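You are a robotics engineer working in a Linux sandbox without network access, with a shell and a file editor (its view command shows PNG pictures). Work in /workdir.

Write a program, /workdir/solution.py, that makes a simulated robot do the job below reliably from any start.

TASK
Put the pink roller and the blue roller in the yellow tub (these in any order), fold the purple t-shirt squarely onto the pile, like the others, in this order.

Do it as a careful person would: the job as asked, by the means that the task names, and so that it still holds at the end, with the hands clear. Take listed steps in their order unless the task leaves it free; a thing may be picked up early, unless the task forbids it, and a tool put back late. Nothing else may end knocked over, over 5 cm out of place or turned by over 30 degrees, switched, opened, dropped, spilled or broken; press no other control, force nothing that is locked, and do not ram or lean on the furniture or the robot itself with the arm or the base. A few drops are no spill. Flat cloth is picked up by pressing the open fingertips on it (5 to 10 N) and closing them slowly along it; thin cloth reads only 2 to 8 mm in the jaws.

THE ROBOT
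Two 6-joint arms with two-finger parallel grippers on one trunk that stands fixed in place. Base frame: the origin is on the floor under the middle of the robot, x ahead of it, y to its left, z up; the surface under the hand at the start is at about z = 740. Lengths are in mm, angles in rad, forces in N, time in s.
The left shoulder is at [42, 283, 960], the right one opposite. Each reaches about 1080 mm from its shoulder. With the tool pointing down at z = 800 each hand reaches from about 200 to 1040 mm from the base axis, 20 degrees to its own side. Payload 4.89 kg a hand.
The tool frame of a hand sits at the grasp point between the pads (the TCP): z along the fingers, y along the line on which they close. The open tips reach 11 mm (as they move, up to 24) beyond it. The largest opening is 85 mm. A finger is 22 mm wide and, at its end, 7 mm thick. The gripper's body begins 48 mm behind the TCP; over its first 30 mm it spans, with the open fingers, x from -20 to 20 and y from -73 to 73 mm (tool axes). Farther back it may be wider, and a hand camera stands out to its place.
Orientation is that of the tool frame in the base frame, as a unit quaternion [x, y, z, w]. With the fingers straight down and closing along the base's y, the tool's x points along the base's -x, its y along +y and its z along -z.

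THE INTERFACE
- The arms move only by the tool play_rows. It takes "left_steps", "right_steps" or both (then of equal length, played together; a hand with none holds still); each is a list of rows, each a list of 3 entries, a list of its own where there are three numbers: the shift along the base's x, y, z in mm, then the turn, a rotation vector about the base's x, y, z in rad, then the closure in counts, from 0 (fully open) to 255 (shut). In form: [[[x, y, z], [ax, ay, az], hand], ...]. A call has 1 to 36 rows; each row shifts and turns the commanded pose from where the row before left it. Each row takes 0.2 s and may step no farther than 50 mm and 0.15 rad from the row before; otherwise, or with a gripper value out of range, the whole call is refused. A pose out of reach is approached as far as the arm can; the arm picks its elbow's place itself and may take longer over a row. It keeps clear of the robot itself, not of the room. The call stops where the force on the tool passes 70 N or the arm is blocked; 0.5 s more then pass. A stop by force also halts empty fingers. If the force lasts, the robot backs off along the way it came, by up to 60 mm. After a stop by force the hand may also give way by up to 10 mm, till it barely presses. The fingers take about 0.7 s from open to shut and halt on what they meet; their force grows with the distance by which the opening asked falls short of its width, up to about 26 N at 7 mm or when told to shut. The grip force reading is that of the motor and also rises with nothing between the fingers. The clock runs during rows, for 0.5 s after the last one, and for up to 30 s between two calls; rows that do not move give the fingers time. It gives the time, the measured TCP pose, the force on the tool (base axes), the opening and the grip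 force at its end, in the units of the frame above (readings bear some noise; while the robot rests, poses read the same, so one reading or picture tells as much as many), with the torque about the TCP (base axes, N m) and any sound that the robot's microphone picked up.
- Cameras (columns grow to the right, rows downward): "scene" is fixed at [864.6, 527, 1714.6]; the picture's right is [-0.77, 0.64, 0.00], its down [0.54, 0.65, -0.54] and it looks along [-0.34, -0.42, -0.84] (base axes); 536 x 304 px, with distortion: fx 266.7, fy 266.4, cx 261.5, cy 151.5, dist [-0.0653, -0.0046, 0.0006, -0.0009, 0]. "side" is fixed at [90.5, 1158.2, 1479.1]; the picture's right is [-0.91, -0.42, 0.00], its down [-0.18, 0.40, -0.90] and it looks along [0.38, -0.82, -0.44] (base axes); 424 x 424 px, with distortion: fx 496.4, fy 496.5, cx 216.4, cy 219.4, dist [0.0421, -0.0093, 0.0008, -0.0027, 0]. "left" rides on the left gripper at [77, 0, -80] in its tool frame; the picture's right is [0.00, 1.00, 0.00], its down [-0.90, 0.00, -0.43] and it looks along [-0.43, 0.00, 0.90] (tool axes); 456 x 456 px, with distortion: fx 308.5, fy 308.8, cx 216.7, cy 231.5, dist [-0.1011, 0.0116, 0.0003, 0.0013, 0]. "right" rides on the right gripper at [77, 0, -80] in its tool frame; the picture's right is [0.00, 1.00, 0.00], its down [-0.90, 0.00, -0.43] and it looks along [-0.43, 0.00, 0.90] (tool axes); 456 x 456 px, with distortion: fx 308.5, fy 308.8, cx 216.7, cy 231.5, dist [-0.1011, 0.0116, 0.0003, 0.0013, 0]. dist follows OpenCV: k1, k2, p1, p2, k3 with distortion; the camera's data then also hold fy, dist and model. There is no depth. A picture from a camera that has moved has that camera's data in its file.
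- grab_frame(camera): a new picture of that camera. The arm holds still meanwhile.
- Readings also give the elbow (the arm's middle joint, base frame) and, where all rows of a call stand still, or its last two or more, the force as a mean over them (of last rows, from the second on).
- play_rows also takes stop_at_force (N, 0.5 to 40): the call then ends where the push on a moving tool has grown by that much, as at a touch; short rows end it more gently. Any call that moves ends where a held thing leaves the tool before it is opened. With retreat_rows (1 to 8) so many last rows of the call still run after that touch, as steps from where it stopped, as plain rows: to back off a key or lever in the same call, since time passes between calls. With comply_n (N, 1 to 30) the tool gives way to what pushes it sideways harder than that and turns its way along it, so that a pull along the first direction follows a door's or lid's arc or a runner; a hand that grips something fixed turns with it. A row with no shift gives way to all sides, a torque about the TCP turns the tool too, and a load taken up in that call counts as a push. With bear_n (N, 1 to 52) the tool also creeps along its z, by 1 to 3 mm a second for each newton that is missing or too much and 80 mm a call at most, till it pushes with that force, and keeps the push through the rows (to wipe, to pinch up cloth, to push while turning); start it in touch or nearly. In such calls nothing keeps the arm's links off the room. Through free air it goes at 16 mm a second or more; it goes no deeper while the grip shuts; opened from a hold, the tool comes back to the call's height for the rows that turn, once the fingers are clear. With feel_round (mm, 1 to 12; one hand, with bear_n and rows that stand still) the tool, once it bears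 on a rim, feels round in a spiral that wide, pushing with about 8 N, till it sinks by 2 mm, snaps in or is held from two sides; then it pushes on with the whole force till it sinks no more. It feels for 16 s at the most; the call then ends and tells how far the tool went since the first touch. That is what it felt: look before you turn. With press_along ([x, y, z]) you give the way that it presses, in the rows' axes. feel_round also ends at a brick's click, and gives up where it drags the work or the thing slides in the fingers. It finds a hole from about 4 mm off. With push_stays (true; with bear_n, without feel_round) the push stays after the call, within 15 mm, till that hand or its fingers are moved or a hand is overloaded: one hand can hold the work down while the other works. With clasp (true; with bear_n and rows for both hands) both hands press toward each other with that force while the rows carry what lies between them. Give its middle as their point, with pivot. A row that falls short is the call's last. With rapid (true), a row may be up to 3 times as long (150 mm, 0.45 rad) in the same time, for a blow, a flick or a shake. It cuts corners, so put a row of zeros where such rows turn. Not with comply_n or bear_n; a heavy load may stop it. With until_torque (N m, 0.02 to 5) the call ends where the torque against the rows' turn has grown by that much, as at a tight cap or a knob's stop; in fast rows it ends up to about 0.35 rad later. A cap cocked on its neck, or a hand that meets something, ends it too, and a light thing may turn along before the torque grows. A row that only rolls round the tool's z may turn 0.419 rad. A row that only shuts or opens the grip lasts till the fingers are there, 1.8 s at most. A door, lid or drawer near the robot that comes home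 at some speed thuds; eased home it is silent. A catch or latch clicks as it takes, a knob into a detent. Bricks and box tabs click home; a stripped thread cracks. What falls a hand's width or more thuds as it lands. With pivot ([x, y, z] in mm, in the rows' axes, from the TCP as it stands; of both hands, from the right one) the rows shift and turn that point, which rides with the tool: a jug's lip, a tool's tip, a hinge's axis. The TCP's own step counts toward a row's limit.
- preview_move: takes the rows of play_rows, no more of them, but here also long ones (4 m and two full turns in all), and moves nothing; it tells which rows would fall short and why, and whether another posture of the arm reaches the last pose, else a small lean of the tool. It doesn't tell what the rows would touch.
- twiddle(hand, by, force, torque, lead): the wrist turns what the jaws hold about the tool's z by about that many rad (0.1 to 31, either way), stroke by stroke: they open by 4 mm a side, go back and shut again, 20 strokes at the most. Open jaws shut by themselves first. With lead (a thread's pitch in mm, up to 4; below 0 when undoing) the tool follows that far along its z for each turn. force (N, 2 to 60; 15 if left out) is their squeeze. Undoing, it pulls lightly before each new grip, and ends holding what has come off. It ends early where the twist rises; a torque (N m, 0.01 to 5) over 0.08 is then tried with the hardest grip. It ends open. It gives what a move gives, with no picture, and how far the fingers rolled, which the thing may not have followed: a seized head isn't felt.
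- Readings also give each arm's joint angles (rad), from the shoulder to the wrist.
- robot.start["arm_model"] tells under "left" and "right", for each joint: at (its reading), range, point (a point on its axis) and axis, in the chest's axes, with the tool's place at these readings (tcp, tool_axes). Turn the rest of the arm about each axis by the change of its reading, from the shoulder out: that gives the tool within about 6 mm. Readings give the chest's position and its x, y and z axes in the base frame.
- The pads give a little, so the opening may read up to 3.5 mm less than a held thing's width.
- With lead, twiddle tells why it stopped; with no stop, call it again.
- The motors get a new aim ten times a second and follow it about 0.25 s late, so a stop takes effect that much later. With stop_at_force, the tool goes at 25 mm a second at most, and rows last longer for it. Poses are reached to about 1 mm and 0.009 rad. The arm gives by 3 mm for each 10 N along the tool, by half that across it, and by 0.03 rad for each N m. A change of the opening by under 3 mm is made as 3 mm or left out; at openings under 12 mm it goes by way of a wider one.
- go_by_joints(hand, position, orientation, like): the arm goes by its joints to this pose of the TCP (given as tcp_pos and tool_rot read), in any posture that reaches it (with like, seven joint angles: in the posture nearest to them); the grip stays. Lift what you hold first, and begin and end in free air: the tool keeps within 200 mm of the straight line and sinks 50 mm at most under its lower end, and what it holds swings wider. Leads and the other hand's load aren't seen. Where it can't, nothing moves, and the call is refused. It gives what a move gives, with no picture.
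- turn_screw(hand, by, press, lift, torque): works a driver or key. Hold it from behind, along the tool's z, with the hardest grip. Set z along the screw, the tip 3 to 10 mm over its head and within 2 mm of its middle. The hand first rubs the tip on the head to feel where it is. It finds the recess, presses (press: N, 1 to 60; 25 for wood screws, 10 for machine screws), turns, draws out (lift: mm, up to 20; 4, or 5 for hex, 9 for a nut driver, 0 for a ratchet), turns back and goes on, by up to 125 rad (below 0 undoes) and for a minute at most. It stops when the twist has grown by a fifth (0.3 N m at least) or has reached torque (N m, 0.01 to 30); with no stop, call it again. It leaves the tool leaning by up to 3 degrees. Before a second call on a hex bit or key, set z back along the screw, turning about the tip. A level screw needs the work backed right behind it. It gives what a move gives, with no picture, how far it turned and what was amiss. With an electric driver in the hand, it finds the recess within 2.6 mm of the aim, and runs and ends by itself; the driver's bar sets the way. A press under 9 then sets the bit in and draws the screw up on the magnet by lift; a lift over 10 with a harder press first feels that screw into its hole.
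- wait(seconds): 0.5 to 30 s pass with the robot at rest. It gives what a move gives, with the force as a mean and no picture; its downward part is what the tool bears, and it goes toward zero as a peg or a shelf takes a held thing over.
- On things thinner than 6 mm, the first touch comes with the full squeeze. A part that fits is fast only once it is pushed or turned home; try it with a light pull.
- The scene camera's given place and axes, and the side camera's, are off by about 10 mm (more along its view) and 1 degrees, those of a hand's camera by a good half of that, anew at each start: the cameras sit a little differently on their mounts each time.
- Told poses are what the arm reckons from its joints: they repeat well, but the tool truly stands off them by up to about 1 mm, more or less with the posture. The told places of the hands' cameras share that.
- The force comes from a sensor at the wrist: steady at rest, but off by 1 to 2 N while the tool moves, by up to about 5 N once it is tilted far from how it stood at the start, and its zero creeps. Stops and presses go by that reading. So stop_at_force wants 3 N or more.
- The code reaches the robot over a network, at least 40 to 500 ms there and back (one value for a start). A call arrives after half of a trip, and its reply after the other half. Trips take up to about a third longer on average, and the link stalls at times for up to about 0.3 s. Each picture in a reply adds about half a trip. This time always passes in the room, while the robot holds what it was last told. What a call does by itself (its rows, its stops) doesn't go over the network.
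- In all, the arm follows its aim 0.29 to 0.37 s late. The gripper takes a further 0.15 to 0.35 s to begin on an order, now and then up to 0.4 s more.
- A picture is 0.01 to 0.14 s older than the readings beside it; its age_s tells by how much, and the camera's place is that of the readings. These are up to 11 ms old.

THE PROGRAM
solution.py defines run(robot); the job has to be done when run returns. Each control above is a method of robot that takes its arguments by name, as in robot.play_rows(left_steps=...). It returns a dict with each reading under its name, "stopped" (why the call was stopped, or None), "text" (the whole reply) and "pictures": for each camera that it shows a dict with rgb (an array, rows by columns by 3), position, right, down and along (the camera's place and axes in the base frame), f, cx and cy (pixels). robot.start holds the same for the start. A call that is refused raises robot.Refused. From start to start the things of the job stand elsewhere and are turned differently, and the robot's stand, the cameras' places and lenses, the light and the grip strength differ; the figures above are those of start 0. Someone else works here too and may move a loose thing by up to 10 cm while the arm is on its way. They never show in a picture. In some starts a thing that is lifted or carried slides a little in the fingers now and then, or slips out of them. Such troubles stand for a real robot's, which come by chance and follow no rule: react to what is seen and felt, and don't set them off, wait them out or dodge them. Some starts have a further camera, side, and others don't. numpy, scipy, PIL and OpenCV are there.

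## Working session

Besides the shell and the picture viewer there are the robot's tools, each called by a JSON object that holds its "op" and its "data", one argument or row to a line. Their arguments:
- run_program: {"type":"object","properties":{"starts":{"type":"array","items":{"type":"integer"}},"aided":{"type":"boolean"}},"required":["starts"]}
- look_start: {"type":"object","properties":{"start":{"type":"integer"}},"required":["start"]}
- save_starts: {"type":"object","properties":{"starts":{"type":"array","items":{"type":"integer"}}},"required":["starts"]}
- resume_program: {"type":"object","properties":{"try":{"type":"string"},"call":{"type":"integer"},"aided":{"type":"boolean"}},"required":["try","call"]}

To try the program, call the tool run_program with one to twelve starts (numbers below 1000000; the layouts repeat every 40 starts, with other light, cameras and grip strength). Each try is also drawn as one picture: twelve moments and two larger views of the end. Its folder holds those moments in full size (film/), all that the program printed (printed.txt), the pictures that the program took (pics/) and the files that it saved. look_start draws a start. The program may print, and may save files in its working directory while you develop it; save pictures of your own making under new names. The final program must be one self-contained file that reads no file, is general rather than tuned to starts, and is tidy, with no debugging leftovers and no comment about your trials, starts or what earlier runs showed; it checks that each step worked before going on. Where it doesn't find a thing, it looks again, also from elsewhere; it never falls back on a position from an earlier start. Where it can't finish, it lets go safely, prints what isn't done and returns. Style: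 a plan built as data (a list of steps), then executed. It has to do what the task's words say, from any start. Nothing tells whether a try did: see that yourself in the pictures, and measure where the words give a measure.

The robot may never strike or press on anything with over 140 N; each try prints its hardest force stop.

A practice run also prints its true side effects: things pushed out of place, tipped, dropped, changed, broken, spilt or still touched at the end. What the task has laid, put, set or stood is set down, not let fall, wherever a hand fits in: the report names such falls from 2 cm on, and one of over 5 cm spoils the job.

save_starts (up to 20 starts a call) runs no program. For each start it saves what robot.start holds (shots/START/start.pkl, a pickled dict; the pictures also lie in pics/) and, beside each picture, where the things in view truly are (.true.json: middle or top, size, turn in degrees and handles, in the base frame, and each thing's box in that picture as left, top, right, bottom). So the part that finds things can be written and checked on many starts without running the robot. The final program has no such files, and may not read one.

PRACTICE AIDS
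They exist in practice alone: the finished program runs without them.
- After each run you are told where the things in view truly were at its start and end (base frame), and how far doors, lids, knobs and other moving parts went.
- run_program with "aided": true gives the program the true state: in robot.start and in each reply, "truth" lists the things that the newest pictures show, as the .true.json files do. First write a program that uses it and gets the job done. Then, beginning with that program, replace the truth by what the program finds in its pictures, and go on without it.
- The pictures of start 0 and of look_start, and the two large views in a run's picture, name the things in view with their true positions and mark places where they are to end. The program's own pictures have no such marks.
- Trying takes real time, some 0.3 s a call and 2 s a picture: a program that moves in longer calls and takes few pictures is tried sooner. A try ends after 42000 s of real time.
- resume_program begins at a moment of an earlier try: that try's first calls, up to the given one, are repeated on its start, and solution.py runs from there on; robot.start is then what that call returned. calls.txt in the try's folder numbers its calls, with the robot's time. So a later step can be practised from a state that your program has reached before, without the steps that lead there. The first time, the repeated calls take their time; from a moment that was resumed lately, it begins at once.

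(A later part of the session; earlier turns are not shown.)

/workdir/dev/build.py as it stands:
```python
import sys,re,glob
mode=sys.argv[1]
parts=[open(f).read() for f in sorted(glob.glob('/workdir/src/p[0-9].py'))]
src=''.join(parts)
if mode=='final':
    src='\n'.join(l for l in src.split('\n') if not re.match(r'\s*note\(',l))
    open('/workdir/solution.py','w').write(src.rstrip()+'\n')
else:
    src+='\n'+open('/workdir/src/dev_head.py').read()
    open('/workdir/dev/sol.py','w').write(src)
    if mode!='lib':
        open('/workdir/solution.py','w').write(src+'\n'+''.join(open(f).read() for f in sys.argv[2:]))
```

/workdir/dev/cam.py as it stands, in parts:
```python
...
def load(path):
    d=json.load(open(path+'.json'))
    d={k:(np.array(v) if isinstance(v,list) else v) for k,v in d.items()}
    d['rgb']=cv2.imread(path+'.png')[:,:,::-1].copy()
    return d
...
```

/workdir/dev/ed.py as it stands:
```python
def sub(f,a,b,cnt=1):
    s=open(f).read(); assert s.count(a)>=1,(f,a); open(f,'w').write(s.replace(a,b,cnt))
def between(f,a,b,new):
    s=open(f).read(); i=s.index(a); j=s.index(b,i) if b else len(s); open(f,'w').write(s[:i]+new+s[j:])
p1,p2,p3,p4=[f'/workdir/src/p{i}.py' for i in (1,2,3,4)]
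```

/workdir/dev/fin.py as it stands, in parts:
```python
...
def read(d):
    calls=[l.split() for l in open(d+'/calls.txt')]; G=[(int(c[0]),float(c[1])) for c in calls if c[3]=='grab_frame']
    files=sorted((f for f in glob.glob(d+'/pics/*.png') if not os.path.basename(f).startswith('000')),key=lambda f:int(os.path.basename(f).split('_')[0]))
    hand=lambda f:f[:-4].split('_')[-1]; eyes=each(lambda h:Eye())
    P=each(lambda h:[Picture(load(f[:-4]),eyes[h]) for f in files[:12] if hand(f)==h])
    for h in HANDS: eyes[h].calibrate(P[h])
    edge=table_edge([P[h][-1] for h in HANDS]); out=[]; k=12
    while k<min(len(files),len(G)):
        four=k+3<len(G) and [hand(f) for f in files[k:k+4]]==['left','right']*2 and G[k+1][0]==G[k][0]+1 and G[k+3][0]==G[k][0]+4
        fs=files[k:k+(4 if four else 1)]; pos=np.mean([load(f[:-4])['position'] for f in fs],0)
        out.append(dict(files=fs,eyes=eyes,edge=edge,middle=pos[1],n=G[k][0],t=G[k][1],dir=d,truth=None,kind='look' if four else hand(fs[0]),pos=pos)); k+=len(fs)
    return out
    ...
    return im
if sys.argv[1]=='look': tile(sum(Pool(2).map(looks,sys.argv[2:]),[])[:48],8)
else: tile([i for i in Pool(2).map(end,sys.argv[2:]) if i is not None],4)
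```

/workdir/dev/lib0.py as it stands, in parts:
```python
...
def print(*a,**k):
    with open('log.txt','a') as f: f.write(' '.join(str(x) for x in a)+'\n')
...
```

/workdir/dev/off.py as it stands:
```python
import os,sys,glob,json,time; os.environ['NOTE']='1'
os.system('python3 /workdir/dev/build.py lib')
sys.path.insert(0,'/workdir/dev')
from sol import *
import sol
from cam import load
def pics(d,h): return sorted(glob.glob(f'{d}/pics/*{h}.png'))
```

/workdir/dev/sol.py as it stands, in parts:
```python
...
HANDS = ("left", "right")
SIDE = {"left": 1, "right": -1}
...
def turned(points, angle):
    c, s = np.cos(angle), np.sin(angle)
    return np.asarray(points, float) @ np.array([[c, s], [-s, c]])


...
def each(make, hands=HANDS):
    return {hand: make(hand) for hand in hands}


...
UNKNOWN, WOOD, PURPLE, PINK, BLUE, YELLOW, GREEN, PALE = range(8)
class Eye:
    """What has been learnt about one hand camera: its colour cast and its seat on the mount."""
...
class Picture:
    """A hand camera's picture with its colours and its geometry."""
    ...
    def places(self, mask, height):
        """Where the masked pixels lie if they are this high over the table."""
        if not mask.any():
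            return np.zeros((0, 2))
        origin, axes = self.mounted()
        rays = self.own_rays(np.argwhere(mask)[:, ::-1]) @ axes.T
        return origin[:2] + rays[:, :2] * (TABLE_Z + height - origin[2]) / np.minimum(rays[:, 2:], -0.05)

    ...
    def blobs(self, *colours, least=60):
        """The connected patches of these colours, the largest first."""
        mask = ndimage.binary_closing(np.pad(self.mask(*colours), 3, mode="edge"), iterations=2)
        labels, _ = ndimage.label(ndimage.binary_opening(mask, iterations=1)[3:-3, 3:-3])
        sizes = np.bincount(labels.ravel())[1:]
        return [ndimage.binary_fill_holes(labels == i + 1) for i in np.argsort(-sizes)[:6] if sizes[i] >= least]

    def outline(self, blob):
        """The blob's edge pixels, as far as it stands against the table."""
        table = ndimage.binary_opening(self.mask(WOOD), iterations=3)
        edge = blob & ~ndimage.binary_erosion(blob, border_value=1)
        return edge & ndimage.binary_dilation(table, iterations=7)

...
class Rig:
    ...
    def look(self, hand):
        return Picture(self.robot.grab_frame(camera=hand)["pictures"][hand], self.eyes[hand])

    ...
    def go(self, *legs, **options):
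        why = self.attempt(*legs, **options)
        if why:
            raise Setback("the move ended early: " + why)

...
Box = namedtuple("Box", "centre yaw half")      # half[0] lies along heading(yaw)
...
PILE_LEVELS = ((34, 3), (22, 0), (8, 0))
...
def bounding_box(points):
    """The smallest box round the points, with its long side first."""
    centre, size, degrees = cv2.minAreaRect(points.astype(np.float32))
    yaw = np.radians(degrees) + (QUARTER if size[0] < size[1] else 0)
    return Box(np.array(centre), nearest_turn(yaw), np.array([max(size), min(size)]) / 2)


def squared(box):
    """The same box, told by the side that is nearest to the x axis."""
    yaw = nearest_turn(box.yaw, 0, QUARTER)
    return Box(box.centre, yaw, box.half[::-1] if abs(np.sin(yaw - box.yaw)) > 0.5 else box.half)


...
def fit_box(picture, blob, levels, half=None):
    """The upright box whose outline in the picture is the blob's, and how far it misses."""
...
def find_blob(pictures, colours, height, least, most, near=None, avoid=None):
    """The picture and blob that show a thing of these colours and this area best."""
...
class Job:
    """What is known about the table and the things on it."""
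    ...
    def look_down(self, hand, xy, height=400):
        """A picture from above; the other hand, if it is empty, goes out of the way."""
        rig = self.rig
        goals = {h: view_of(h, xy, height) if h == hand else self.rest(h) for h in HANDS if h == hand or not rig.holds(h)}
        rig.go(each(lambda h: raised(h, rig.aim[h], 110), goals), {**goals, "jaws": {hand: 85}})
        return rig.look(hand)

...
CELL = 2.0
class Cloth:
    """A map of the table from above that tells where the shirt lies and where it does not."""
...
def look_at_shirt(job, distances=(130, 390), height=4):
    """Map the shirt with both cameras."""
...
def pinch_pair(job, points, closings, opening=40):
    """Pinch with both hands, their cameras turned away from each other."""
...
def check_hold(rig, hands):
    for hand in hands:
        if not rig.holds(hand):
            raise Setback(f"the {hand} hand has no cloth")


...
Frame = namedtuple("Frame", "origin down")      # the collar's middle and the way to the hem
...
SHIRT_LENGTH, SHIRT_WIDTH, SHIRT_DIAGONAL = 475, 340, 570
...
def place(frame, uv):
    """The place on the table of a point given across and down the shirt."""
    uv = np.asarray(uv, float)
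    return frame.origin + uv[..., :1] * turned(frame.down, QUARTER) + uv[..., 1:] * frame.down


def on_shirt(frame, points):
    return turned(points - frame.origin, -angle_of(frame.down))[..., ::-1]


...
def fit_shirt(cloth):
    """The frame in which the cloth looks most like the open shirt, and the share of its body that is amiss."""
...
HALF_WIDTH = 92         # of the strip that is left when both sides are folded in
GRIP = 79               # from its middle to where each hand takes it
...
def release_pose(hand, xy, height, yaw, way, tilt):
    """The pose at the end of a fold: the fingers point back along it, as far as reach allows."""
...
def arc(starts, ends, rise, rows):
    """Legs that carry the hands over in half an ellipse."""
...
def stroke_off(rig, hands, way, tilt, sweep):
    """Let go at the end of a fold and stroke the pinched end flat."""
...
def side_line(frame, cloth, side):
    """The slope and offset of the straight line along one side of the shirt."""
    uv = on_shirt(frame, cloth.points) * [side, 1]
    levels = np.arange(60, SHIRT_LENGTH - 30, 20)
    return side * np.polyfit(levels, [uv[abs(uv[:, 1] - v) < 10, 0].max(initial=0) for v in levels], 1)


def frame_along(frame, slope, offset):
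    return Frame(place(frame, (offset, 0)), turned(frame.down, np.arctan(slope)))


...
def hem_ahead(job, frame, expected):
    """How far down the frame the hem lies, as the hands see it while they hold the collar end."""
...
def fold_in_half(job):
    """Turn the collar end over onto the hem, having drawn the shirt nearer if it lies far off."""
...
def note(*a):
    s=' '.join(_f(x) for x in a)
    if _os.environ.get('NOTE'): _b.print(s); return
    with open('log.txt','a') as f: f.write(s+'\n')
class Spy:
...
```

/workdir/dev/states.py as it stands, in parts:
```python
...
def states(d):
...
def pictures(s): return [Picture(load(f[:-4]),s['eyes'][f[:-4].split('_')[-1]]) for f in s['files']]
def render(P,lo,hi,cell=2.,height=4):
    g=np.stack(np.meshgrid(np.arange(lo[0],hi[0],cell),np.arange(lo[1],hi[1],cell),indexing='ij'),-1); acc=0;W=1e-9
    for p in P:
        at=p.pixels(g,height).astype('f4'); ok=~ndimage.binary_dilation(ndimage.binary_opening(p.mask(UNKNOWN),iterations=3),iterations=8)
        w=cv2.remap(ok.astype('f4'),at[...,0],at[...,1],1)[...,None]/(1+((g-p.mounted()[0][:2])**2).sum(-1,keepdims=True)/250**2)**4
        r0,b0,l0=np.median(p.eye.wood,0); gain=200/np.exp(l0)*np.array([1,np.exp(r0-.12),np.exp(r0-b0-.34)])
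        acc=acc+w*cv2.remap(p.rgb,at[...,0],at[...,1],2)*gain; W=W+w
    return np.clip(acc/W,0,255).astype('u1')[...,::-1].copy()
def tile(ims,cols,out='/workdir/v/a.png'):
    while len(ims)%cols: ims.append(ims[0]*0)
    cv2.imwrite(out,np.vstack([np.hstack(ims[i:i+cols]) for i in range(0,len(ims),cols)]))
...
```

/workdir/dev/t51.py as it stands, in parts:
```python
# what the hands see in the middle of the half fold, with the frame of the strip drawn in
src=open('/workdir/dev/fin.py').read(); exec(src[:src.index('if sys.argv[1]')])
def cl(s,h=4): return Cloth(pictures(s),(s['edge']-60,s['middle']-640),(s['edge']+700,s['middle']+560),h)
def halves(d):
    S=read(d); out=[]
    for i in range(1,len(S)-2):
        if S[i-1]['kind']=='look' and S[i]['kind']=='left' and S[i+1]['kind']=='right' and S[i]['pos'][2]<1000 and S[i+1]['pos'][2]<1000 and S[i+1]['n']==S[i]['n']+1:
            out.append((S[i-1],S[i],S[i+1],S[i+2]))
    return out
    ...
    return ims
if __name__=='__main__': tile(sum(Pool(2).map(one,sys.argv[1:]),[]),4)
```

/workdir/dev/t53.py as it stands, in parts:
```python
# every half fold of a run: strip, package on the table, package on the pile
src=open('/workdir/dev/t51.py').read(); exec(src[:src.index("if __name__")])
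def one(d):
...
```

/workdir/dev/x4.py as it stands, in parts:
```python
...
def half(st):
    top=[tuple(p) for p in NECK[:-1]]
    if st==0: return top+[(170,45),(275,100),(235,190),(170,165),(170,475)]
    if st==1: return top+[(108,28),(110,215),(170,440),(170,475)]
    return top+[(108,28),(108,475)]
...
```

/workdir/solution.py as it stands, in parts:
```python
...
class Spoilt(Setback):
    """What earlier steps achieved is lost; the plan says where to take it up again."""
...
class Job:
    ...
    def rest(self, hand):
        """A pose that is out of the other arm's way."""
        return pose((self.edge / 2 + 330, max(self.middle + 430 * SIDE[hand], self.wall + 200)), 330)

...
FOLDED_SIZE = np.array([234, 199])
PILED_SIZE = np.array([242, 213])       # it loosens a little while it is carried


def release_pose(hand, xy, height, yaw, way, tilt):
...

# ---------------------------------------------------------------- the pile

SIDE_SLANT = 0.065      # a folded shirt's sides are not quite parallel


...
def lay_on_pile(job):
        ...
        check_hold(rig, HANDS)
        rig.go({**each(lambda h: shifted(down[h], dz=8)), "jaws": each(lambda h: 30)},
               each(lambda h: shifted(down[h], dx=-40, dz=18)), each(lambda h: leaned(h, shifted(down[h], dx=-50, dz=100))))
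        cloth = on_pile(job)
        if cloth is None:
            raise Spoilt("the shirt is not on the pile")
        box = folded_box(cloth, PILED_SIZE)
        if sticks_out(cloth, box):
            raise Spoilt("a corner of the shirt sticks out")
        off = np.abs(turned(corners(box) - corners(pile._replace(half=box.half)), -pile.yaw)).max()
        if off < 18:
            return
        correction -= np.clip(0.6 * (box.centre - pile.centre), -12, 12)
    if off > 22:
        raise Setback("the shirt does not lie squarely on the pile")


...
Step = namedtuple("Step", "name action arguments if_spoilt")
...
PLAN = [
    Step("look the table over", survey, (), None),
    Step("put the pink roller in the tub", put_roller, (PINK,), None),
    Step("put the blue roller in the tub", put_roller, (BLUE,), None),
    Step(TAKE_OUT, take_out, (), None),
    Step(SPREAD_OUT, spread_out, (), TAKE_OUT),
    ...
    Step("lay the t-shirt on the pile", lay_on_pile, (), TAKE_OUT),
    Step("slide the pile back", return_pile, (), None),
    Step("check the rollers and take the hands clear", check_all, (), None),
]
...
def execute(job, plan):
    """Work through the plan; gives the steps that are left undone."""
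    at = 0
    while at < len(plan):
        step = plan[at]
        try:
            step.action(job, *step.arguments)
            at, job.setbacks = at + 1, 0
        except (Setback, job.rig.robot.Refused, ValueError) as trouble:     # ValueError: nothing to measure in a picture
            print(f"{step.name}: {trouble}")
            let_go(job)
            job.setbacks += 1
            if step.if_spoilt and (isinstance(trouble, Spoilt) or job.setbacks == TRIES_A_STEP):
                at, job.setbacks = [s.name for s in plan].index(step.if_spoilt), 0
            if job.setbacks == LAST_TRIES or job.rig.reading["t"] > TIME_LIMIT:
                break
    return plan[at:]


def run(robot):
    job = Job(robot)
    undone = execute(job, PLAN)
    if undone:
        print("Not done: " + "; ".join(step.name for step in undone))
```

```bash
cd /workdir && cat > /tmp/e.py <<'E'
exec(open('/workdir/dev/ed.py').read())
between(p4,'def hem_ahead(','def fold_in_half(','''def hem_below(job, expected):
    """The frame at the middle of the hem, as the hands see it while they hold the collar end over it."""
    ends, sides = [], []
    for hand in HANDS:
        picture = job.rig.look(hand)
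        for blob in picture.blobs(PURPLE, least=3000)[:1]:
            u, v = on_shirt(expected, picture.places(picture.outline(blob), 6)).T
            ends += list(v[(abs(u) < HALF_WIDTH - 20) & (abs(v) < 45)])
            side = u[(abs(u - HALF_WIDTH * SIDE[hand]) < 45) & (abs(v + 55) < 25)]
            sides += [np.median(side)] if len(side) > 20 else []
    shift = (np.mean(sides) if len(sides) == 2 else 0, np.median(ends) if len(ends) > 40 else 0)
    note("hem", shift, len(ends), sides)
    return Frame(place(expected, shift), expected.down)


''')
between(p4,'    hem = float(np.percentile(uv[abs(uv[:, 0]) < HALF_WIDTH - 20, 1], 99.5))','    stroke_off(rig, HANDS, down','''    length = float(np.percentile(uv[abs(uv[:, 0]) < HALF_WIDTH - 20, 1], 99.5))
    hem = Frame(place(frame, (0, length)), down)

    def both(back, height, lean=0.0):
        return each(lambda h: release_pose(h, place(hem, (GRIP * SIDE[h], -back)), height, rig.aim[h][3], down, lean))

    pinch_pair(job, each(lambda h: place(frame, (GRIP * SIDE[h], 40))), each(lambda h: down), 50)
    draw = hem.origin[0] - max(job.edge + 238, 740)
    if draw > 60:
        lifted = both(length - 20, 45)
        hem = Frame(place(hem, (0, -draw)), down)
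        rig.go({**lifted, "step": 30}, {**both(383, 130), "step": 30}, {**both(270, 135), "step": 35}, both(150, 112, 0.1))
    else:
        rig.go(*arc(rig.aim, both(34, 20, 0.2), 110, 12)[:7], both(150, 112, 0.1))
    for stops in (((105, 92), (72, 68)), ((47, 44), (34, 20))):
        check_hold(rig, HANDS)
        hem = hem_below(job, hem)
        rig.go(*[both(back, height, 0.2) for back, height in stops])
''')
E
python3 /tmp/e.py && python3 dev/build.py lib && cat > dev/t54.py <<'E'
# the job's state before the half fold of final-build runs, as literals
src=open('/workdir/dev/t51.py').read(); exec(src[:src.index("if __name__")])
def one(d):
    S=read(d); st=halves(d)[-1][0]; L=[s for s in S if s['kind']=='look' and s['n']<st['n']]; C=[cl(s) for s in L[-9:]]
    flat=max(i for i,c in enumerate(C) if c.area>145000 and fit_shirt(c)[1]<0.08)
    if C[flat-1].area>145000 and abs(C[flat-1].area-C[flat].area)<800: flat-=1
    F=fit_shirt(C[flat])[0]; length=float(np.percentile(on_shirt(F,C[flat].points)[:,1],99.3))+3; side=-1
    for c in C[flat+1:]:
        slope,offset=side_line(F,c,-side)
        if abs(offset+slope*SHIRT_LENGTH/2)<HALF_WIDTH+30: F=frame_along(F,slope,offset+side*HALF_WIDTH)
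        uv=on_shirt(F,c.points[c.depth[c.mask]>CELL])*[side,1]+[CELL,0]
        if uv[uv[:,1]<215,0].max()<=HALF_WIDTH+50 and uv[np.argmax(uv.sum(1))][0]<=HALF_WIDTH+17: side=1
    e=st['eyes']; calls=[l.split() for l in open(d+'/calls.txt')]; n=st['n']-2; t=float(next(c[1] for c in calls if int(c[0])==n))
    print(d,'call',n,'t',t,file=sys.stderr)
    return t,dict(edge=float(st['edge']),middle=float(st['middle']),frame=[F.origin.tolist(),F.down.tolist()],length=length,eyes={h:(e[h].offset.tolist(),np.array(e[h].wood,float).tolist()) for h in HANDS})
open('/workdir/dev/x10s.py','w').write('STATES='+repr(dict(Pool(2).map(one,sys.argv[1:])))+'\n')
E
cat > dev/x10.py <<'E'
def run(robot):
    import traceback
    robot=Spy(robot); job=Job(robot); rig=job.rig
    s=STATES[min(STATES,key=lambda t:abs(t-robot.start['t']))]
    job.edge,job.middle,job.wall,job.length=s['edge'],s['middle'],-700.,s['length']; job.frame=Frame(*map(np.array,s['frame']))
    for h in HANDS: rig.eyes[h].offset,rig.eyes[h].wood=np.array(s['eyes'][h][0]),list(s['eyes'][h][1])
    job.tub=job.pile=job.basket=Box(np.array([2000.,0]),0,np.array([50.,50]))
    plain=stroke_off
    def watched(rig,*a):
        for h in HANDS: rig.look(h)
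        plain(rig,*a)
        for h in HANDS: rig.look(h)
    globals()['stroke_off']=watched
    try:
        fold_in_half(job)
        c=look_at_shirt(job,distances=(130,),height=12); job.look_down('right',c.points.mean(0)+[0,20])
    except Exception: print(traceback.format_exc())
    print(open('log.txt').read()[-3500:])
E
python3 dev/t54.py runs/032_start256 runs/032_start290 runs/032_start319 && python3 dev/build.py dev dev/x10s.py dev/x10.py && cut -c1-300 dev/x10s.py
```

```text
STATES={261.8: {'edge': 496.6186956483299, 'middle': -0.05000000000000426, 'frame': [[493.9675758458748, -1.2268486170000923], [0.9980585133147647, 0.06228325617629426]], 'length': 472.9619652645147, 'eyes': {'left': ([-1.8757296391444658, -2.622319058121483, -4.254737673409384, -0.01211147988863482
runs/032_start290 call 166 t 257.0
runs/032_start256 call 166 t 261.8
runs/032_start319 call 195 t 339.2
```

{"op": "resume_program", "data": {
  "try": "032_start256",
  "call": 166
}}

```text
start 256: the program ran to its end; ended at 294 s after 32 calls; force stops 0; side effects: none; picture: runs/033_start256/film.png
truly, at the start (base frame, mm): pink roller middle [736.0, -128.0, 756.0], turned 149.0 degrees; roller tub top [618.0, -427.0, 744.0], turned -117.0 degrees; blue roller middle [644.0, -137.0, 756.0], turned -172.0 degrees; purple pyjama t-shirt middle [863.0, 457.0, 770.0], its own corners (two of the hem, then the upper outer ends) [[956.0, 395.0, 746.0], [799.0, 370.0, 746.0], [841.0, 399.0, 759.0], [938.0, 488.0, 745.0]], the middle of its top edge [786.0, 475.0, 745.0], 22% lying open; white laundry basket middle [863.0, 438.0, 770.0], turned 0.0 degrees; white globe bulb middle [738.0, 664.0, 777.0], turned 90.0 degrees; white globe bulb middle [818.0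, 664.0, 777.0], turned 90.0 degrees; yellow tub middle [618.0, -427.0, 765.0], turned -117.0 degrees; white globe bulb middle [898.0, 664.0, 777.0], turned 90.0 degrees
truly, at the end (base frame, mm): pink roller middle [623.0, -402.0, 761.0], turned -117.0 degrees; roller tub top [618.0, -427.0, 744.0], turned -117.0 degrees; blue roller middle [598.0, -452.0, 761.0], turned -117.0 degrees; purple pyjama t-shirt middle [632.0, -5.0, 759.0], its own corners (two of the hem, then the upper outer ends) [[728.0, 69.0, 756.0], [739.0, -8.0, 758.0], [622.0, 17.0, 774.0], [619.0, 4.0, 765.0]], the middle of its top edge [723.0, 0.0, 757.0], 21% lying open; white globe bulb middle [738.0, 664.0, 777.0], turned 90.0 degrees; white laundry basket middle [863.0, 438.0, 770.0], turned 0.0 degrees
#1 t=264.5 rows=5 real=2 l:[690 140 1107] F[0.3 0.6 0.5] o=85.3 r:[689 -140 1108] F[0 -0.1 -1.3] o=85.3  
#2 picture left
#3 picture right
#4 t=267.0 rows=4 real=5 l:[840 139 1129] F[0.6 0.1 -0.5] o=85.3 r:[840 -140 1130] F[0.5 0.5 0.3] o=85.3  
#5 picture left
#6 picture right
LOOKED 4 497 -0.05
check 0.99 9.71 18
strip ([745 5.36] 0.0061 [238 89])
#7 t=271.6 rows=14 real=18 l:[531 79 783] F[0 0.5 0.1] o=50.4 r:[537 -77 784] F[-0.3 0.2 -0.1] o=50.0  
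#8 t=273.1 rows=1 real=36 l:[532 80 765] F[0 1 6.7] o=50.8 r:[537 -77 765] F[-0.6 0.3 2.2] o=50.0 {stop_at_force:12} 
#9 t=275.1 rows=2 real=67 l:[533 80 768] F[1.7 0.9 9.1] o=4.1 r:[537 -77 768] F[0.1 0.5 6.6] o=5.2  
#10 t=278.9 rows=15 real=125 l:[590 81 874] F[0.5 0.4 -0.3] o=3.6 r:[595 -76 875] F[-0.7 0.6 -1] o=4.1  
#11 picture left
#12 picture right
hem (-11 -5.18) 326 (69 -90)
#13 t=280.3 rows=2 real=160 l:[666 74 830] F[0.5 0.9 0.2] o=3.6 r:[671 -84 831] F[-0.1 0.8 -1.1] o=4.1  
#14 picture left
#15 picture right
hem (-2.05 3.59) 236 (80 -84)
#16 t=281.7 rows=2 real=204 l:[708 72 782] F[-0.6 0.1 1.5] o=3.6 r:[713 -85 783] F[-0.9 0.8 -0.2] o=4.1  
#17 picture left
#18 picture right
#19 t=283.3 rows=4 real=223 l:[763 75 852] F[0.2 1 0.1] o=24.8 r:[768 -83 854] F[-0.2 0.1 -1] o=25.2  
#20 picture left
#21 picture right
#22 t=286.8 rows=13 real=227 l:[689 140 1108] F[0.7 0.9 -0.2] o=85.3 r:[689 -141 1109] F[0.6 0.3 -1.4] o=85.3  
#23 picture left
#24 picture right
#25 t=288.7 rows=4 real=230 l:[840 140 1128] F[0.1 0.1 -0.1] o=85.3 r:[840 -141 1130] F[0.1 0 -0.1] o=85.3  
#26 picture left
#27 picture right
LOOKED 4 497 -0.05
package ([645 -8.01] 0.0444 [112 93]) 0.902
#28 t=291.5 rows=5 real=232 l:[690 139 1108] F[0.2 0.7 0.6] o=85.3 r:[689 -140 1108] F[0.1 0.1 -0.2] o=85.3  
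#29 picture left
#30 picture right
LOOKED 2 497 -0.05
#31 t=294.1 rows=8 real=235 l:[579 430 1093] F[0.1 0.6 0.2] o=85.3 r:[702 12 1049] F[-0.6 0.5 -0.7] o=85.3  
#32 picture right
```

{"op": "resume_program", "data": {
  "try": "032_start290",
  "call": 166
}}

```text
start 290: the program ran to its end; ended at 285 s after 32 calls; force stops 0; side effects: none; picture: runs/034_start290/film.png
truly, at the start (base frame, mm): pink roller middle [716.0, -169.0, 756.0], turned 166.0 degrees; roller tub top [679.0, -394.0, 744.0], turned -116.0 degrees; blue roller middle [728.0, -250.0, 756.0], turned 0.0 degrees; purple pyjama t-shirt middle [905.0, 415.0, 770.0], its own corners (two of the hem, then the upper outer ends) [[998.0, 353.0, 746.0], [842.0, 329.0, 746.0], [884.0, 358.0, 759.0], [981.0, 447.0, 745.0]], the middle of its top edge [829.0, 434.0, 745.0], 22% lying open; yellow tub middle [679.0, -394.0, 765.0], turned -116.0 degrees
truly, at the end (base frame, mm): pink roller middle [686.0, -379.0, 760.0], turned -115.0 degrees; roller tub top [679.0, -394.0, 744.0], turned -116.0 degrees; blue roller middle [667.0, -424.0, 761.0], turned 65.0 degrees; purple pyjama t-shirt middle [668.0, -22.0, 756.0], its own corners (two of the hem, then the upper outer ends) [[781.0, -2.0, 751.0], [750.0, -30.0, 750.0], [660.0, 25.0, 766.0], [642.0, 11.0, 762.0]], the middle of its top edge [787.0, -14.0, 756.0], 24% lying open; white globe bulb middle [788.0, 614.0, 777.0], turned 90.0 degrees; white globe bulb middle [788.0, 680.0, 777.0], turned 90.0 degrees; white globe bulb middle [868.0, 614.0, 777.0], turned 90.0 degrees
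#1 t=258.7 rows=4 real=1 l:[737 140 1108] F[-0.1 -0.4 -0.3] o=85.2 r:[737 -140 1110] F[-0.2 -0.4 0.1] o=85.2  
#2 picture left
#3 picture right
#4 t=260.2 rows=3 real=4 l:[853 140 1137] F[0.3 0.2 -1] o=85.2 r:[852 -140 1138] F[-1.3 0.8 -0.3] o=85.2  
#5 picture left
#6 picture right
LOOKED 4 546 0.125
check 1 -0.132 11
strip ([778 -25] 0 [244 93])
#7 t=264.0 rows=14 real=9 l:[576 62 785] F[-0.2 -0.2 0.3] o=50.4 r:[571 -96 785] F[-0.8 0.3 -0.2] o=50.4  
#8 t=265.5 rows=1 real=24 l:[577 62 765] F[-0.9 0.5 3.4] o=50.4 r:[572 -96 765] F[-1.5 0.1 3.6] o=50.4 {stop_at_force:12} 
#9 t=267.5 rows=2 real=53 l:[577 62 768] F[-0.1 1.8 8.1] o=6.7 r:[573 -96 767] F[-1.2 -0.8 5.7] o=2.9  
#10 t=271.1 rows=15 real=104 l:[638 61 876] F[-0.7 -0.2 -0.6] o=4.8 r:[633 -97 876] F[-1 0.7 0.1] o=2.4  
#11 picture left
#12 picture right
hem (-5.44 -7.23) 291 (83 -94)
#13 t=272.4 rows=2 real=123 l:[711 53 832] F[-0.4 -0.2 -0.1] o=4.8 r:[706 -105 832] F[-1.3 0.6 0.2] o=2.4  
#14 picture left
#15 picture right
hem (-1.11 -0.434) 181 (90 -92)
#16 t=273.7 rows=2 real=145 l:[748 51 785] F[-1.1 0.7 0.6] o=4.8 r:[744 -107 785] F[-1.3 -0.3 0.7] o=2.4  
#17 picture left
#18 picture right
#19 t=275.4 rows=4 real=169 l:[804 50 854] F[-0.3 -0.2 -0.6] o=24.7 r:[799 -108 854] F[-0.3 0.4 -0.6] o=25.7  
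#20 picture left
#21 picture right
#22 t=279.1 rows=13 real=179 l:[737 140 1109] F[0 -0.8 -0.8] o=85.2 r:[737 -139 1109] F[-0.3 0.4 -0.2] o=85.2  
#23 picture left
#24 picture right
#25 t=280.6 rows=3 real=181 l:[852 140 1137] F[0.4 0.6 -0.3] o=85.2 r:[852 -139 1137] F[-0.9 0.3 0.5] o=85.2  
#26 picture left
#27 picture right
LOOKED 4 546 0.125
package ([679 -29] -0.0217 [120 101]) 0.91
#28 t=282.4 rows=4 real=183 l:[737 139 1109] F[-0.7 -0.2 -0.3] o=85.2 r:[737 -139 1110] F[-0.1 -0.2 0.3] o=85.2  
#29 picture left
#30 picture right
LOOKED 2 546 0.125
#31 t=284.9 rows=8 real=186 l:[602 429 1095] F[-0.3 0.1 -0.7] o=85.2 r:[732 -4 1049] F[-0.7 -0.1 -0.3] o=85.2  
#32 picture right
```

```bash
cd /workdir && cat > dev/t55.py <<'E'
# the stages of a resumed half fold
exec(open('/workdir/dev/states.py').read()); exec(open('/workdir/dev/x10s.py').read())
sol.note=lambda *a:None
out=[]
for d in sys.argv[1:]:
    t0=float(open(d+'/log.txt').readline().split('t=')[1].split()[0]); s=STATES[min(STATES,key=lambda t:abs(t-t0+2))]
    eyes=each(lambda h:Eye())
    for h in HANDS: eyes[h].offset,eyes[h].wood=np.array(s['eyes'][h][0]),list(s['eyes'][h][1])
    files=sorted((f for f in glob.glob(d+'/pics/*.png') if not os.path.basename(f).startswith('000')),key=lambda f:int(os.path.basename(f).split('_')[0]))[-19:]
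    P=[Picture(load(f[:-4]),eyes[f[:-4].split('_')[-1]]) for f in files]; lo=np.array([s['edge']-10,-165.])
    for k,h in ((slice(4,6),6),(slice(6,8),6),(slice(8,10),6),(slice(10,12),6),(slice(18,19),14)):
        im=render(P[k],lo,lo+300,1.,h)[:300,:300]
        for x in range(0,300,50): cv2.line(im,(0,x),(12,x),(0,255,0),1); cv2.line(im,(288,x),(300,x),(0,255,0),1)
        out.append(im)
tile(out,5)
E
python3 dev/t55.py runs/033_start256 runs/034_start290
```

```text
(no output)
```

View /workdir/v/a.png

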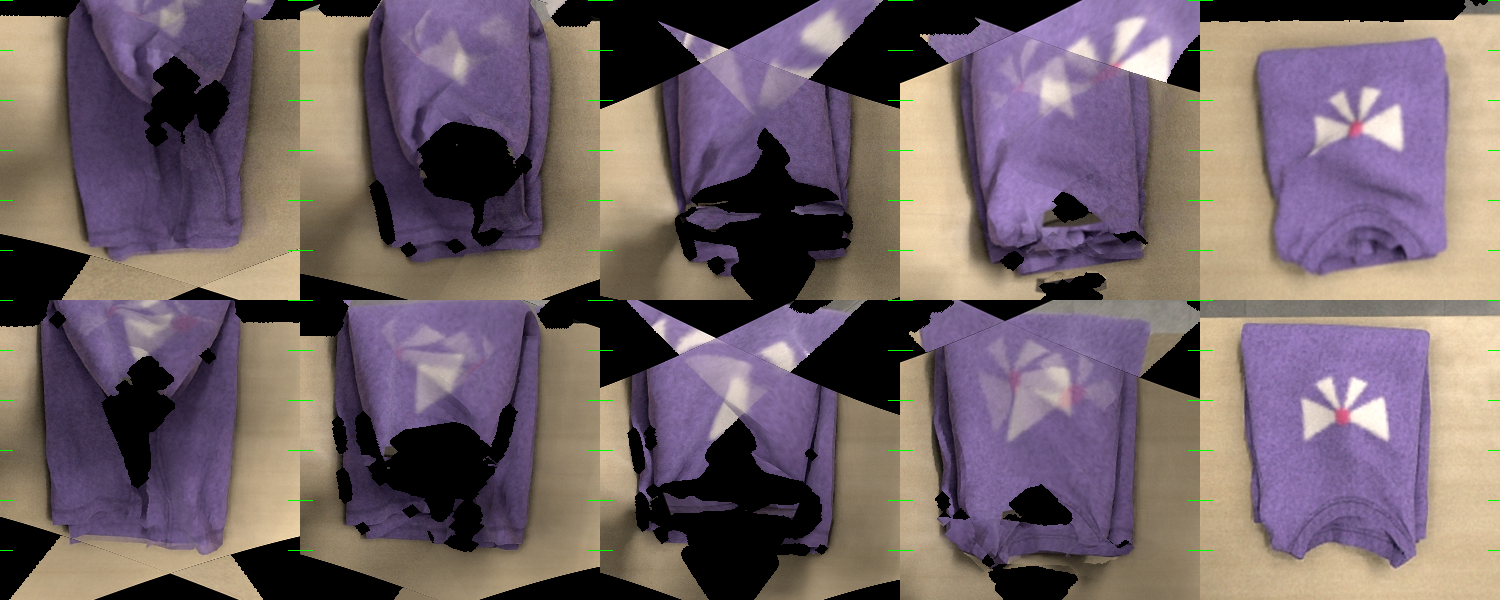

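```bash
cd /workdir && cat > dev/t56.py <<'E'
# where the print lies on the package on the pile
src=open('/workdir/dev/fin.py').read(); exec(src[:src.index('if sys.argv[1]')])
def one(d):
    S=read(d); last=max([i for i,s in enumerate(S) if s['kind']=='look'],default=None)
    if last is None: return ''
    before=[s for s in S[:last] if s['kind']=='right' and s['pos'][2]>1000][-1]; after=[s for s in S[last+1:] if s['kind']=='right']
    p=pictures(before)[0]; p,b=find_blob([p],[PINK,GREEN],30,25000,90000)
    if p is None or not after: return ''
    pile=squared(fit_box(p,b,PILE_LEVELS)[0]); pc=pile.centre+[2,2]
    on=[s for s in after if np.linalg.norm(s['pos']-before['pos'])<6] or after[:1]
    c=Cloth(pictures(on[-1]),pc-250,pc+250,53); box=squared(bounding_box(c.points)); m=turned(c.grid[c.motif]-box.centre,-box.yaw)
    return f"{d[5:8]}/{d[-3:]} n {len(m)} mean {m.mean(0).round()} mid {np.percentile(m,[2,98],axis=0).mean(0).round()} size {2*box.half.round()} cam {(on[-1]['pos'][:2]-box.centre).round()}"
for o in Pool(2).map(one,sys.argv[1:]): print(o)
E
python3 dev/t56.py runs/032_* runs/030_* runs/029_* 2>&1 | tail -40
```

```text
032/256 n 798 mean [-61.  10.] mid [-65.  10.] size [260. 214.] cam [-111.   13.]
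032/258 n 664 mean [-34.   3.] mid [-36.   3.] size [236. 210.] cam [-8. 15.]
032/265 n 705 mean [-33.  -1.] mid [-36.  -2.] size [242. 206.] cam [-55.  24.]
032/266 n 731 mean [-32.  -2.] mid [-36.  -3.] size [240. 202.] cam [-151.   19.]
032/272 n 746 mean [-37.  12.] mid [-41.  12.] size [246. 212.] cam [-103.   18.]
032/273 n 686 mean [-31.  15.] mid [-34.  15.] size [238. 226.] cam [-103.   19.]
032/276 n 630 mean [-30.  -5.] mid [-33.  -6.] size [230. 206.] cam [-3. 16.]
032/290 n 697 mean [-36.  17.] mid [-39.  17.] size [238. 204.] cam [-187.   12.]
032/299 n 766 mean [-33.   9.] mid [-36.   8.] size [242. 210.] cam [-156.   15.]
032/319 n 751 mean [-43.   8.] mid [-46.   9.] size [254. 208.] cam [-156.   13.]
032/330 n 764 mean [-35. -11.] mid [-39. -12.] size [244. 220.] cam [-158.   16.]
032/347 n 762 mean [-31.   8.] mid [-36.   8.] size [240. 218.] cam [-175.   18.]
030/241 n 667 mean [-53.  -4.] mid [-55.  -5.] size [240. 230.] cam [-56.  12.]
030/243 n 703 mean [-45.  -4.] mid [-48.  -3.] size [242. 216.] cam [ 3. 13.]
030/244 n 663 mean [-34.  -6.] mid [-37.  -5.] size [228. 224.] cam [-1. 12.]
030/246 n 716 mean [-36.   9.] mid [-40.   9.] size [236. 214.] cam [-17.  16.]
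030/247 n 738 mean [-39.  -5.] mid [-40.  -4.] size [236. 232.] cam [-110.    8.]
030/248 n 719 mean [-49.   9.] mid [-51.  10.] size [244. 208.] cam [-3. 20.]
030/249 n 721 mean [-37.  -9.] mid [-38.  -9.] size [240. 214.] cam [-7. 12.]

030/251 n 668 mean [-45.  11.] mid [-48.  12.] size [238. 224.] cam [-6. 21.]
030/252 n 746 mean [-32.  11.] mid [-35.  11.] size [246. 232.] cam [-5. 15.]
030/254 n 714 mean [-30.  13.] mid [-33.  13.] size [246. 220.] cam [-2. 18.]
030/255 n 688 mean [-52.  11.] mid [-54.  11.] size [244. 216.] cam [-12.  24.]
029/240 n 681 mean [-62.   0.] mid [-64.   1.] size [254. 200.] cam [-7. 23.]
029/242 n 695 mean [-37. -13.] mid [-40. -13.] size [240. 208.] cam [-22.  18.]
029/245 n 712 mean [-29.  13.] mid [-33.  13.] size [238. 210.] cam [-101.   10.]
029/253 n 731 mean [-31.  -9.] mid [-34.  -9.] size [242. 210.] cam [-18.  21.]
029/257 n 734 mean [-49.  -2.] mid [-53.  -2.] size [248. 208.] cam [-7. 16.]
029/259 n 768 mean [-24.  12.] mid [-27.  13.] size [248. 214.] cam [-154.   10.]
029/262 n 780 mean [-39.  10.] mid [-43.  10.] size [256. 202.] cam [-109.   15.]
029/267 n 651 mean [-48.  -8.] mid [-51.  -9.] size [240. 214.] cam [-177.   17.]
029/271 n 708 mean [-52.   8.] mid [-54.   8.] size [244. 220.] cam [-107.   16.]
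029/274 n 681 mean [-46.  -6.] mid [-48.  -6.] size [240. 208.] cam [-4. 20.]
029/279 n 733 mean [-31.  11.] mid [-35.  12.] size [240. 222.] cam [-149.   13.]
029/307 n 750 mean [-43.  -1.] mid [-45.  -1.] size [244. 218.] cam [-158.   16.]
```

```bash
cd /workdir && cat > /tmp/e.py <<'E'
exec(open('/workdir/dev/ed.py').read())
sub(p4,'''PILED_SIZE = np.array([242, 213])       # it loosens a little while it is carried
''','''PILED_SIZE = np.array([242, 213])       # it loosens a little while it is carried
MOTIF_AT = np.array([-38, 0])           # from the middle of a shirt whose top layer lies true
''')
sub(p4,'''

# ---------------------------------------------------------------- the pile
''','''

def top_askew(cloth, box):
    """Whether the motif on the chest shows that the top layer, with the collar, lies off the rest."""
    motif = turned(cloth.grid[cloth.motif] - box.centre, -box.yaw)
    return len(motif) * CELL ** 2 > 2000 and (abs(motif.mean(0) - MOTIF_AT) > [19, 16]).any()


# ---------------------------------------------------------------- the pile
''')
sub(p4,'''            raise Spoilt("a corner of the shirt sticks out")
''','''            raise Spoilt("a corner of the shirt sticks out")
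        if top_askew(cloth, box):
            raise Spoilt("the collar does not lie in the middle of the shirt's end")
''')
sub(p4,'''    Step("slide the pile back", return_pile, (), None),
''',''']
TIDYING_UP = [
    Step("slide the pile back", return_pile, (), None),
''')
sub(p4,'''    undone = execute(job, PLAN)
''','''    undone = execute(job, PLAN)
    if job.pile_home:       # also if the shirt had to be given up
        undone += execute(job, TIDYING_UP)
''')
sub(p4,'''    at = 0
    while at''','''    at = job.setbacks = 0
    while at''')
E
python3 /tmp/e.py && python3 dev/build.py lib && python3 dev/build.py final && python3 dev/lint.py && sed -n '/^def hem_below/,/^def folded_box/p;/^Step = /,$p' solution.py && sed -n '/^def survey/,/^# -* handling cloth/p' solution.py; cat dev/mock.py | head -40
```

```text
undefined []
unused ['_', 'run', '__init__']
attrs unused set()
def hem_below(job, expected):
    """The frame at the middle of the hem, as the hands see it while they hold the collar end over it."""
    ends, sides = [], []
    for hand in HANDS:
        picture = job.rig.look(hand)
        for blob in picture.blobs(PURPLE, least=3000)[:1]:
            u, v = on_shirt(expected, picture.places(picture.outline(blob), 6)).T
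            ends += list(v[(abs(u) < HALF_WIDTH - 20) & (abs(v) < 45)])
            side = u[(abs(u - HALF_WIDTH * SIDE[hand]) < 45) & (abs(v + 55) < 25)]
            sides += [np.median(side)] if len(side) > 20 else []
    shift = (np.mean(sides) if len(sides) == 2 else 0, np.median(ends) if len(ends) > 40 else 0)
    return Frame(place(expected, shift), expected.down)


def fold_in_half(job):
    """Turn the collar end over onto the hem, having drawn the shirt nearer if it lies far off."""
    rig = job.rig
    cloth = look_at_shirt(job)
    check_lie(job, cloth)
    strip = bounding_box(cloth.points)
    if strip.half[1] > HALF_WIDTH + 18 or strip.half[0] < SHIRT_LENGTH / 2 - 20:
        raise Spoilt("the shirt is not folded to a strip")
    uv, ends = on_shirt(job.frame, cloth.points), (50, job.length - 50)
    frame = frame_along(job.frame, *np.polyfit(ends, [uv[abs(uv[:, 1] - v) < 20, 0].mean() for v in ends], 1))
    down = frame.down
    uv = on_shirt(frame, cloth.points)
    length = float(np.percentile(uv[abs(uv[:, 0]) < HALF_WIDTH - 20, 1], 99.5))
    hem = Frame(place(frame, (0, length)), down)

    def both(back, height, lean=0.0):
        return each(lambda h: release_pose(h, place(hem, (GRIP * SIDE[h], -back)), height, rig.aim[h][3], down, lean))

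    pinch_pair(job, each(lambda h: place(frame, (GRIP * SIDE[h], 40))), each(lambda h: down), 50)
    draw = hem.origin[0] - max(job.edge + 238, 740)
    if draw > 60:
        lifted = both(length - 20, 45)
        hem = Frame(place(hem, (0, -draw)), down)
        rig.go({**lifted, "step": 30}, {**both(383, 130), "step": 30}, {**both(270, 135), "step": 35}, both(150, 112, 0.1))
    else:
        rig.go(*arc(rig.aim, both(34, 20, 0.2), 110, 12)[:7], both(150, 112, 0.1))
    for stops in (((105, 92), (72, 68)), ((47, 44), (34, 20))):
        check_hold(rig, HANDS)
        hem = hem_below(job, hem)
        rig.go(*[both(back, height, 0.2) for back, height in stops])
    stroke_off(rig, HANDS, down, 0.2, 45)
    folded_box(look_at_shirt(job, height=12), FOLDED_SIZE)


def folded_box(cloth, size, play=21):
Step = namedtuple("Step", "name action arguments if_spoilt")
TAKE_OUT, SPREAD_OUT = "take the t-shirt out", "spread the t-shirt out"
PLAN = [
    Step("look the table over", survey, (), None),
    Step("put the pink roller in the tub", put_roller, (PINK,), None),
    Step("put the blue roller in the tub", put_roller, (BLUE,), None),
    Step(TAKE_OUT, take_out, (), None),
    Step(SPREAD_OUT, spread_out, (), TAKE_OUT),
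    Step("fold its right side in", fold_side, (-1,), SPREAD_OUT),
    Step("fold its left side in", fold_side, (1,), SPREAD_OUT),
    Step("fold it in half", fold_in_half, (), SPREAD_OUT),
    Step("slide the pile within reach of both hands", fetch_pile, (), None),
    Step("lay the t-shirt on the pile", lay_on_pile, (), TAKE_OUT),
]
TIDYING_UP = [
    Step("slide the pile back", return_pile, (), None),
    Step("check the rollers and take the hands clear", check_all, (), None),
]
TRIES_A_STEP = 4        # before the plan is taken up again at an earlier step
LAST_TRIES = 6          # for a step that names none
TIME_LIMIT = 1500       # s of the robot's time, after which nothing is tried again


def execute(job, plan):
    """Work through the plan; gives the steps that are left undone."""
    at = job.setbacks = 0
    while at < len(plan):
        step = plan[at]
        try:
            step.action(job, *step.arguments)
            at, job.setbacks = at + 1, 0
        except (Setback, job.rig.robot.Refused, ValueError) as trouble:     # ValueError: nothing to measure in a picture
            print(f"{step.name}: {trouble}")
            let_go(job)
            job.setbacks += 1
            if step.if_spoilt and (isinstance(trouble, Spoilt) or job.setbacks == TRIES_A_STEP):
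                at, job.setbacks = [s.name for s in plan].index(step.if_spoilt), 0
            if job.setbacks == LAST_TRIES or job.rig.reading["t"] > TIME_LIMIT:
                break
    return plan[at:]


def run(robot):
    job = Job(robot)
    undone = execute(job, PLAN)
    if job.pile_home:       # also if the shirt had to be given up
        undone += execute(job, TIDYING_UP)
    if undone:
        print("Not done: " + "; ".join(step.name for step in undone))
def survey(job):
    """Look the table over from several sides, calibrate the cameras and find the things."""
    rig = job.rig
    pictures = each(lambda hand: [])

    def take(make):
        rig.go({**each(make), "jaws": each(lambda hand: 85)})
        for hand in HANDS:
            pictures[hand].append(rig.look(hand))

    take(lambda hand: camera_pose((430, 290 * SIDE[hand] - 40), 510))
    edge = table_edge(pictures["left"] + pictures["right"])
    take(lambda hand: camera_pose((min(edge + 330, 740), 335 * SIDE[hand] - 35), 490, -0.1))
    take(lambda hand: pose((edge + 250, 230 * SIDE[hand]), 316, QUARTER * SIDE[hand]))
    take(lambda hand: pose((edge + 200, 330 * SIDE[hand]), 236))
    take(lambda hand: pose((edge + 250, 330 * SIDE[hand]), 336, -1.2 * SIDE[hand], (-0.15, 0.2 * SIDE[hand])))
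    take(lambda hand: view_of(hand, (edge + 90, 200 * SIDE[hand] - 40), 430))
    for hand in HANDS:
        rig.eyes[hand].calibrate(pictures[hand])
    locate(job, pictures)


def locate(job, pictures):
    """Set down where the table's edge, the tub, the pile, the rollers and the basket are."""
    job.edge = table_edge([pictures[hand][-1] for hand in HANDS])

    def roughly(colours, height, least, most, avoid=None):
        picture, blob = find_blob(pictures["right"], colours, height, least, most, avoid=avoid)
        points = np.array([(job.edge + 250, -400.0)]) if picture is None else picture.places(blob, height)
        return bounding_box(points)

    job.tub = roughly([YELLOW], 45, 4000, 40000)
    job.pile = roughly([PINK, GREEN], 30, 15000, 90000)
    job.wall = table_end(pictures["right"], job.pile.centre[0])
    for _ in range(6):
        known = job.wall
        job.wall = min(known, table_end([job.find_pile()], job.pile.centre[0]))
        if known - job.wall < 25:
            break
    for colour in (PINK, BLUE):
        job.rollers[colour] = roughly([colour], ROLLER_RADIUS, 900, 3200, job.pile).centre
    picture, blob = find_blob(pictures["left"], [PURPLE], 45, 8000, 200000)
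    job.basket = bounding_box(np.array([(job.edge + 390, 350.0)]) if picture is None else picture.places(blob, 45))


# ---------------------------------------------------------------- the rollers

def roller_in(picture, colour, near):
    """The roller of this colour as a box, or None."""
    picture, blob = find_blob([picture], [colour], ROLLER_RADIUS, 800, 3400, near)
    if picture is None:
        return None
    points = picture.places(blob, ROLLER_RADIUS)
    box = bounding_box(points)
    return Box(points.mean(0), box.yaw, box.half) if box.half[1] > 9 else None


def in_tub(job, picture, colour):
    """Where this colour shows within the tub's rim, or None."""
    points = picture.places(picture.mask(colour), ROLLER_RADIUS + 4)
    points = points[outside(job.tub, points) < 0]
    return points.mean(0) if len(points) > 150 else None


def pick_roller(job, colour):
    rig = job.rig
    picture, blob = job.search("roller", [colour], ROLLER_RADIUS, 800, 3400, job.rollers[colour], job.pile)
    roller = roller_in(picture, colour, picture.places(blob, ROLLER_RADIUS).mean(0))
    for _ in range(4):
        if roller is None:
            raise Setback("the roller is no longer there")
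        above = pose(roller.centre, 75, nearest_turn(roller.yaw, 0.3))
        rig.go({"right": above, "jaws": {"right": 52}})
        job.rollers[colour] = roller.centre
        roller = roller_in(rig.look("right"), colour, roller.centre)
        if roller and np.linalg.norm(roller.centre - above[:2]) < 15:
            break
    else:
        raise Setback("the roller does not lie still")
    yaw = nearest_turn(roller.yaw, above[3])
    rig.go({"right": pose(roller.centre, 42, yaw)})
    rig.go({"right": pose(roller.centre, 4, yaw)}, stop_at_force=8)
    rig.go({"jaws": {"right": 0}})
    if abs(rig.opening("right") - 2 * ROLLER_RADIUS) > 6:
        raise Setback("the roller is not in the jaws")


def put_roller(job, colour):
    """Lay a roller in the tub, beside one that may lie there already."""
    rig = job.rig
    picture = job.find_tub()
    if in_tub(job, picture, colour) is not None:
        return
    there = in_tub(job, picture, PINK + BLUE - colour)
    taken = -30 if there is None else (there - job.tub.centre) @ heading(job.tub.yaw)
    pick_roller(job, colour)
    for _ in range(3):
        yaw = nearest_turn(job.tub.yaw + QUARTER)
        rig.go({"right": np.r_[rig.aim["right"][:2], TABLE_Z + 70, rig.aim["right"][3:]]},
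               {"right": pose(job.tub.centre + 25 * heading(yaw), 85, yaw)})
        picture = rig.look("right")
        blob = next(iter(picture.blobs(YELLOW, least=1500)), None)
        box, miss = (None, np.inf) if blob is None else fit_box(picture, blob, TUB_LEVELS, job.tub.half)
        if box is None:
            raise Setback("the tub is no longer there")
        if np.linalg.norm(box.centre - job.tub.centre) < 10 or miss > 3:
            break
        job.tub = Box(box.centre, nearest_turn(box.yaw, job.tub.yaw), box.half)
    # The nearer to the tub's wall the roller has to go, the less deep the fingers fit in.
    for crowding in (np.clip(20 - abs(taken), 0, 13), 13):
        spot = job.tub.centre - np.copysign(job.tub.half[0] - 48 + crowding, taken) * heading(job.tub.yaw)
        rig.go({"right": pose(spot, 70, yaw)}, {"right": pose(spot, 58, yaw)})
        rig.attempt({"right": pose(spot, 9 + crowding, yaw)}, stop_at_force=6)
        if rig.aim["right"][2] < TABLE_Z + 25:
            break
    rig.go({"jaws": {"right": 43}}, {"right": shifted(rig.aim["right"], dz=90)})
    if in_tub(job, job.find_tub(), colour) is None:
        raise Setback("the roller is not in the tub")


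# ---------------------------------------------------------------- handling cloth
# kinematic stand-in for the robot, to catch slips of the pen; shows stored pictures
import sys,os; os.environ['NOTE']='1'; sys.path[:0]=['/workdir','/workdir/dev']
import solution as S, numpy as np, pickle, glob
from cam import load,rays
import cv2
from scipy.spatial.transform import Rotation as R
class Mock:
    class Refused(Exception): pass
    def __init__(s,d):
        s.start=pickle.load(open('/workdir/shots/3/start.pkl','rb')); s.st={k:v for k,v in s.start.items() if k!='pictures'}
        s.P={h:[load(f[:-4]) for f in sorted(glob.glob(f'{d}/pics/*{h}.png'))] for h in S.HANDS}
    def play_rows(s,left_steps=None,right_steps=None,**kw):
        for h,rows in (('left',left_steps),('right',right_steps)):
            for d,a,g in rows or []:
                assert len(rows)<=36 and np.linalg.norm(d)<=50 and np.linalg.norm(a)<=.15,(d,a)
                s.st[h+'_tcp_pos']=np.array(s.st[h+'_tcp_pos'])+d; s.st[h+'_tool_rot']=(R.from_rotvec(a)*R.from_quat(s.st[h+'_tool_rot'])).as_quat()
                s.st[h+'_opening']=85*(1-g/255) if g<255 else (33 if 766<s.st[h+'_tcp_pos'][2]<769 else 3)
                s.st[h+'_ft_force']=[0,0,max(0,(766-s.st[h+'_tcp_pos'][2])/.3)]
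            if rows: s.st['t']+=len(rows)*.2/(2 if left_steps and right_steps else 1)
        return dict(s.st,text='')
    def grab_frame(s,camera):
        from cam import proj
        c=dict(s.P[camera][0]); Rt=R.from_quat(s.st[camera+'_tool_rot'])
        c.update(position=s.st[camera+'_tcp_pos']+Rt.apply([77,0,-80]),right=Rt.apply([0,1,0]),down=Rt.apply([-.9025,0,-.4307]),along=Rt.apply([-.4307,0,.9025]))
        px=np.stack(np.meshgrid(np.arange(456),np.arange(456)),-1).reshape(-1,2); r=rays(c,px); W=c['position']+r*((750-c['position'][2])/np.minimum(r[:,2:],-.05))
        im=np.zeros((456,456,3),'u1')
        for p in [s.P[h][k] for k in (1,4,2) for h in S.HANDS]:
            q=proj(p,W).reshape(456,456,2).astype('f4'); ok=(q[...,0]>0)&(q[...,0]<455)&(q[...,1]>0)&(q[...,1]<285)
            im[ok]=cv2.remap(p['rgb'],q[...,0],q[...,1],1)[ok]
        c['rgb']=im
        return dict(s.st,pictures={camera:c})
S.run(Mock(sys.argv[1]))
```

```bash
cd /workdir && sed -e 's/return f"{d\[5:8\]}.*/return f"{d[-3:]} {top_askew(c,box)}"/' dev/t56.py > dev/t57.py && python3 dev/t57.py runs/032_* | tr '\n' ';'; echo; for s in 275 280 281 283 284 285 296 302 306 359 317 318; do ls -d runs/*_start$s 2>/dev/null; done; cp solution.py final_035.py; rm -rf src_035; cp -r src src_035
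```

```text
256 True;258 False;265 False;266 False;272 False;273 False;276 False;290 True;299 False;319 False;330 False;347 False;
```

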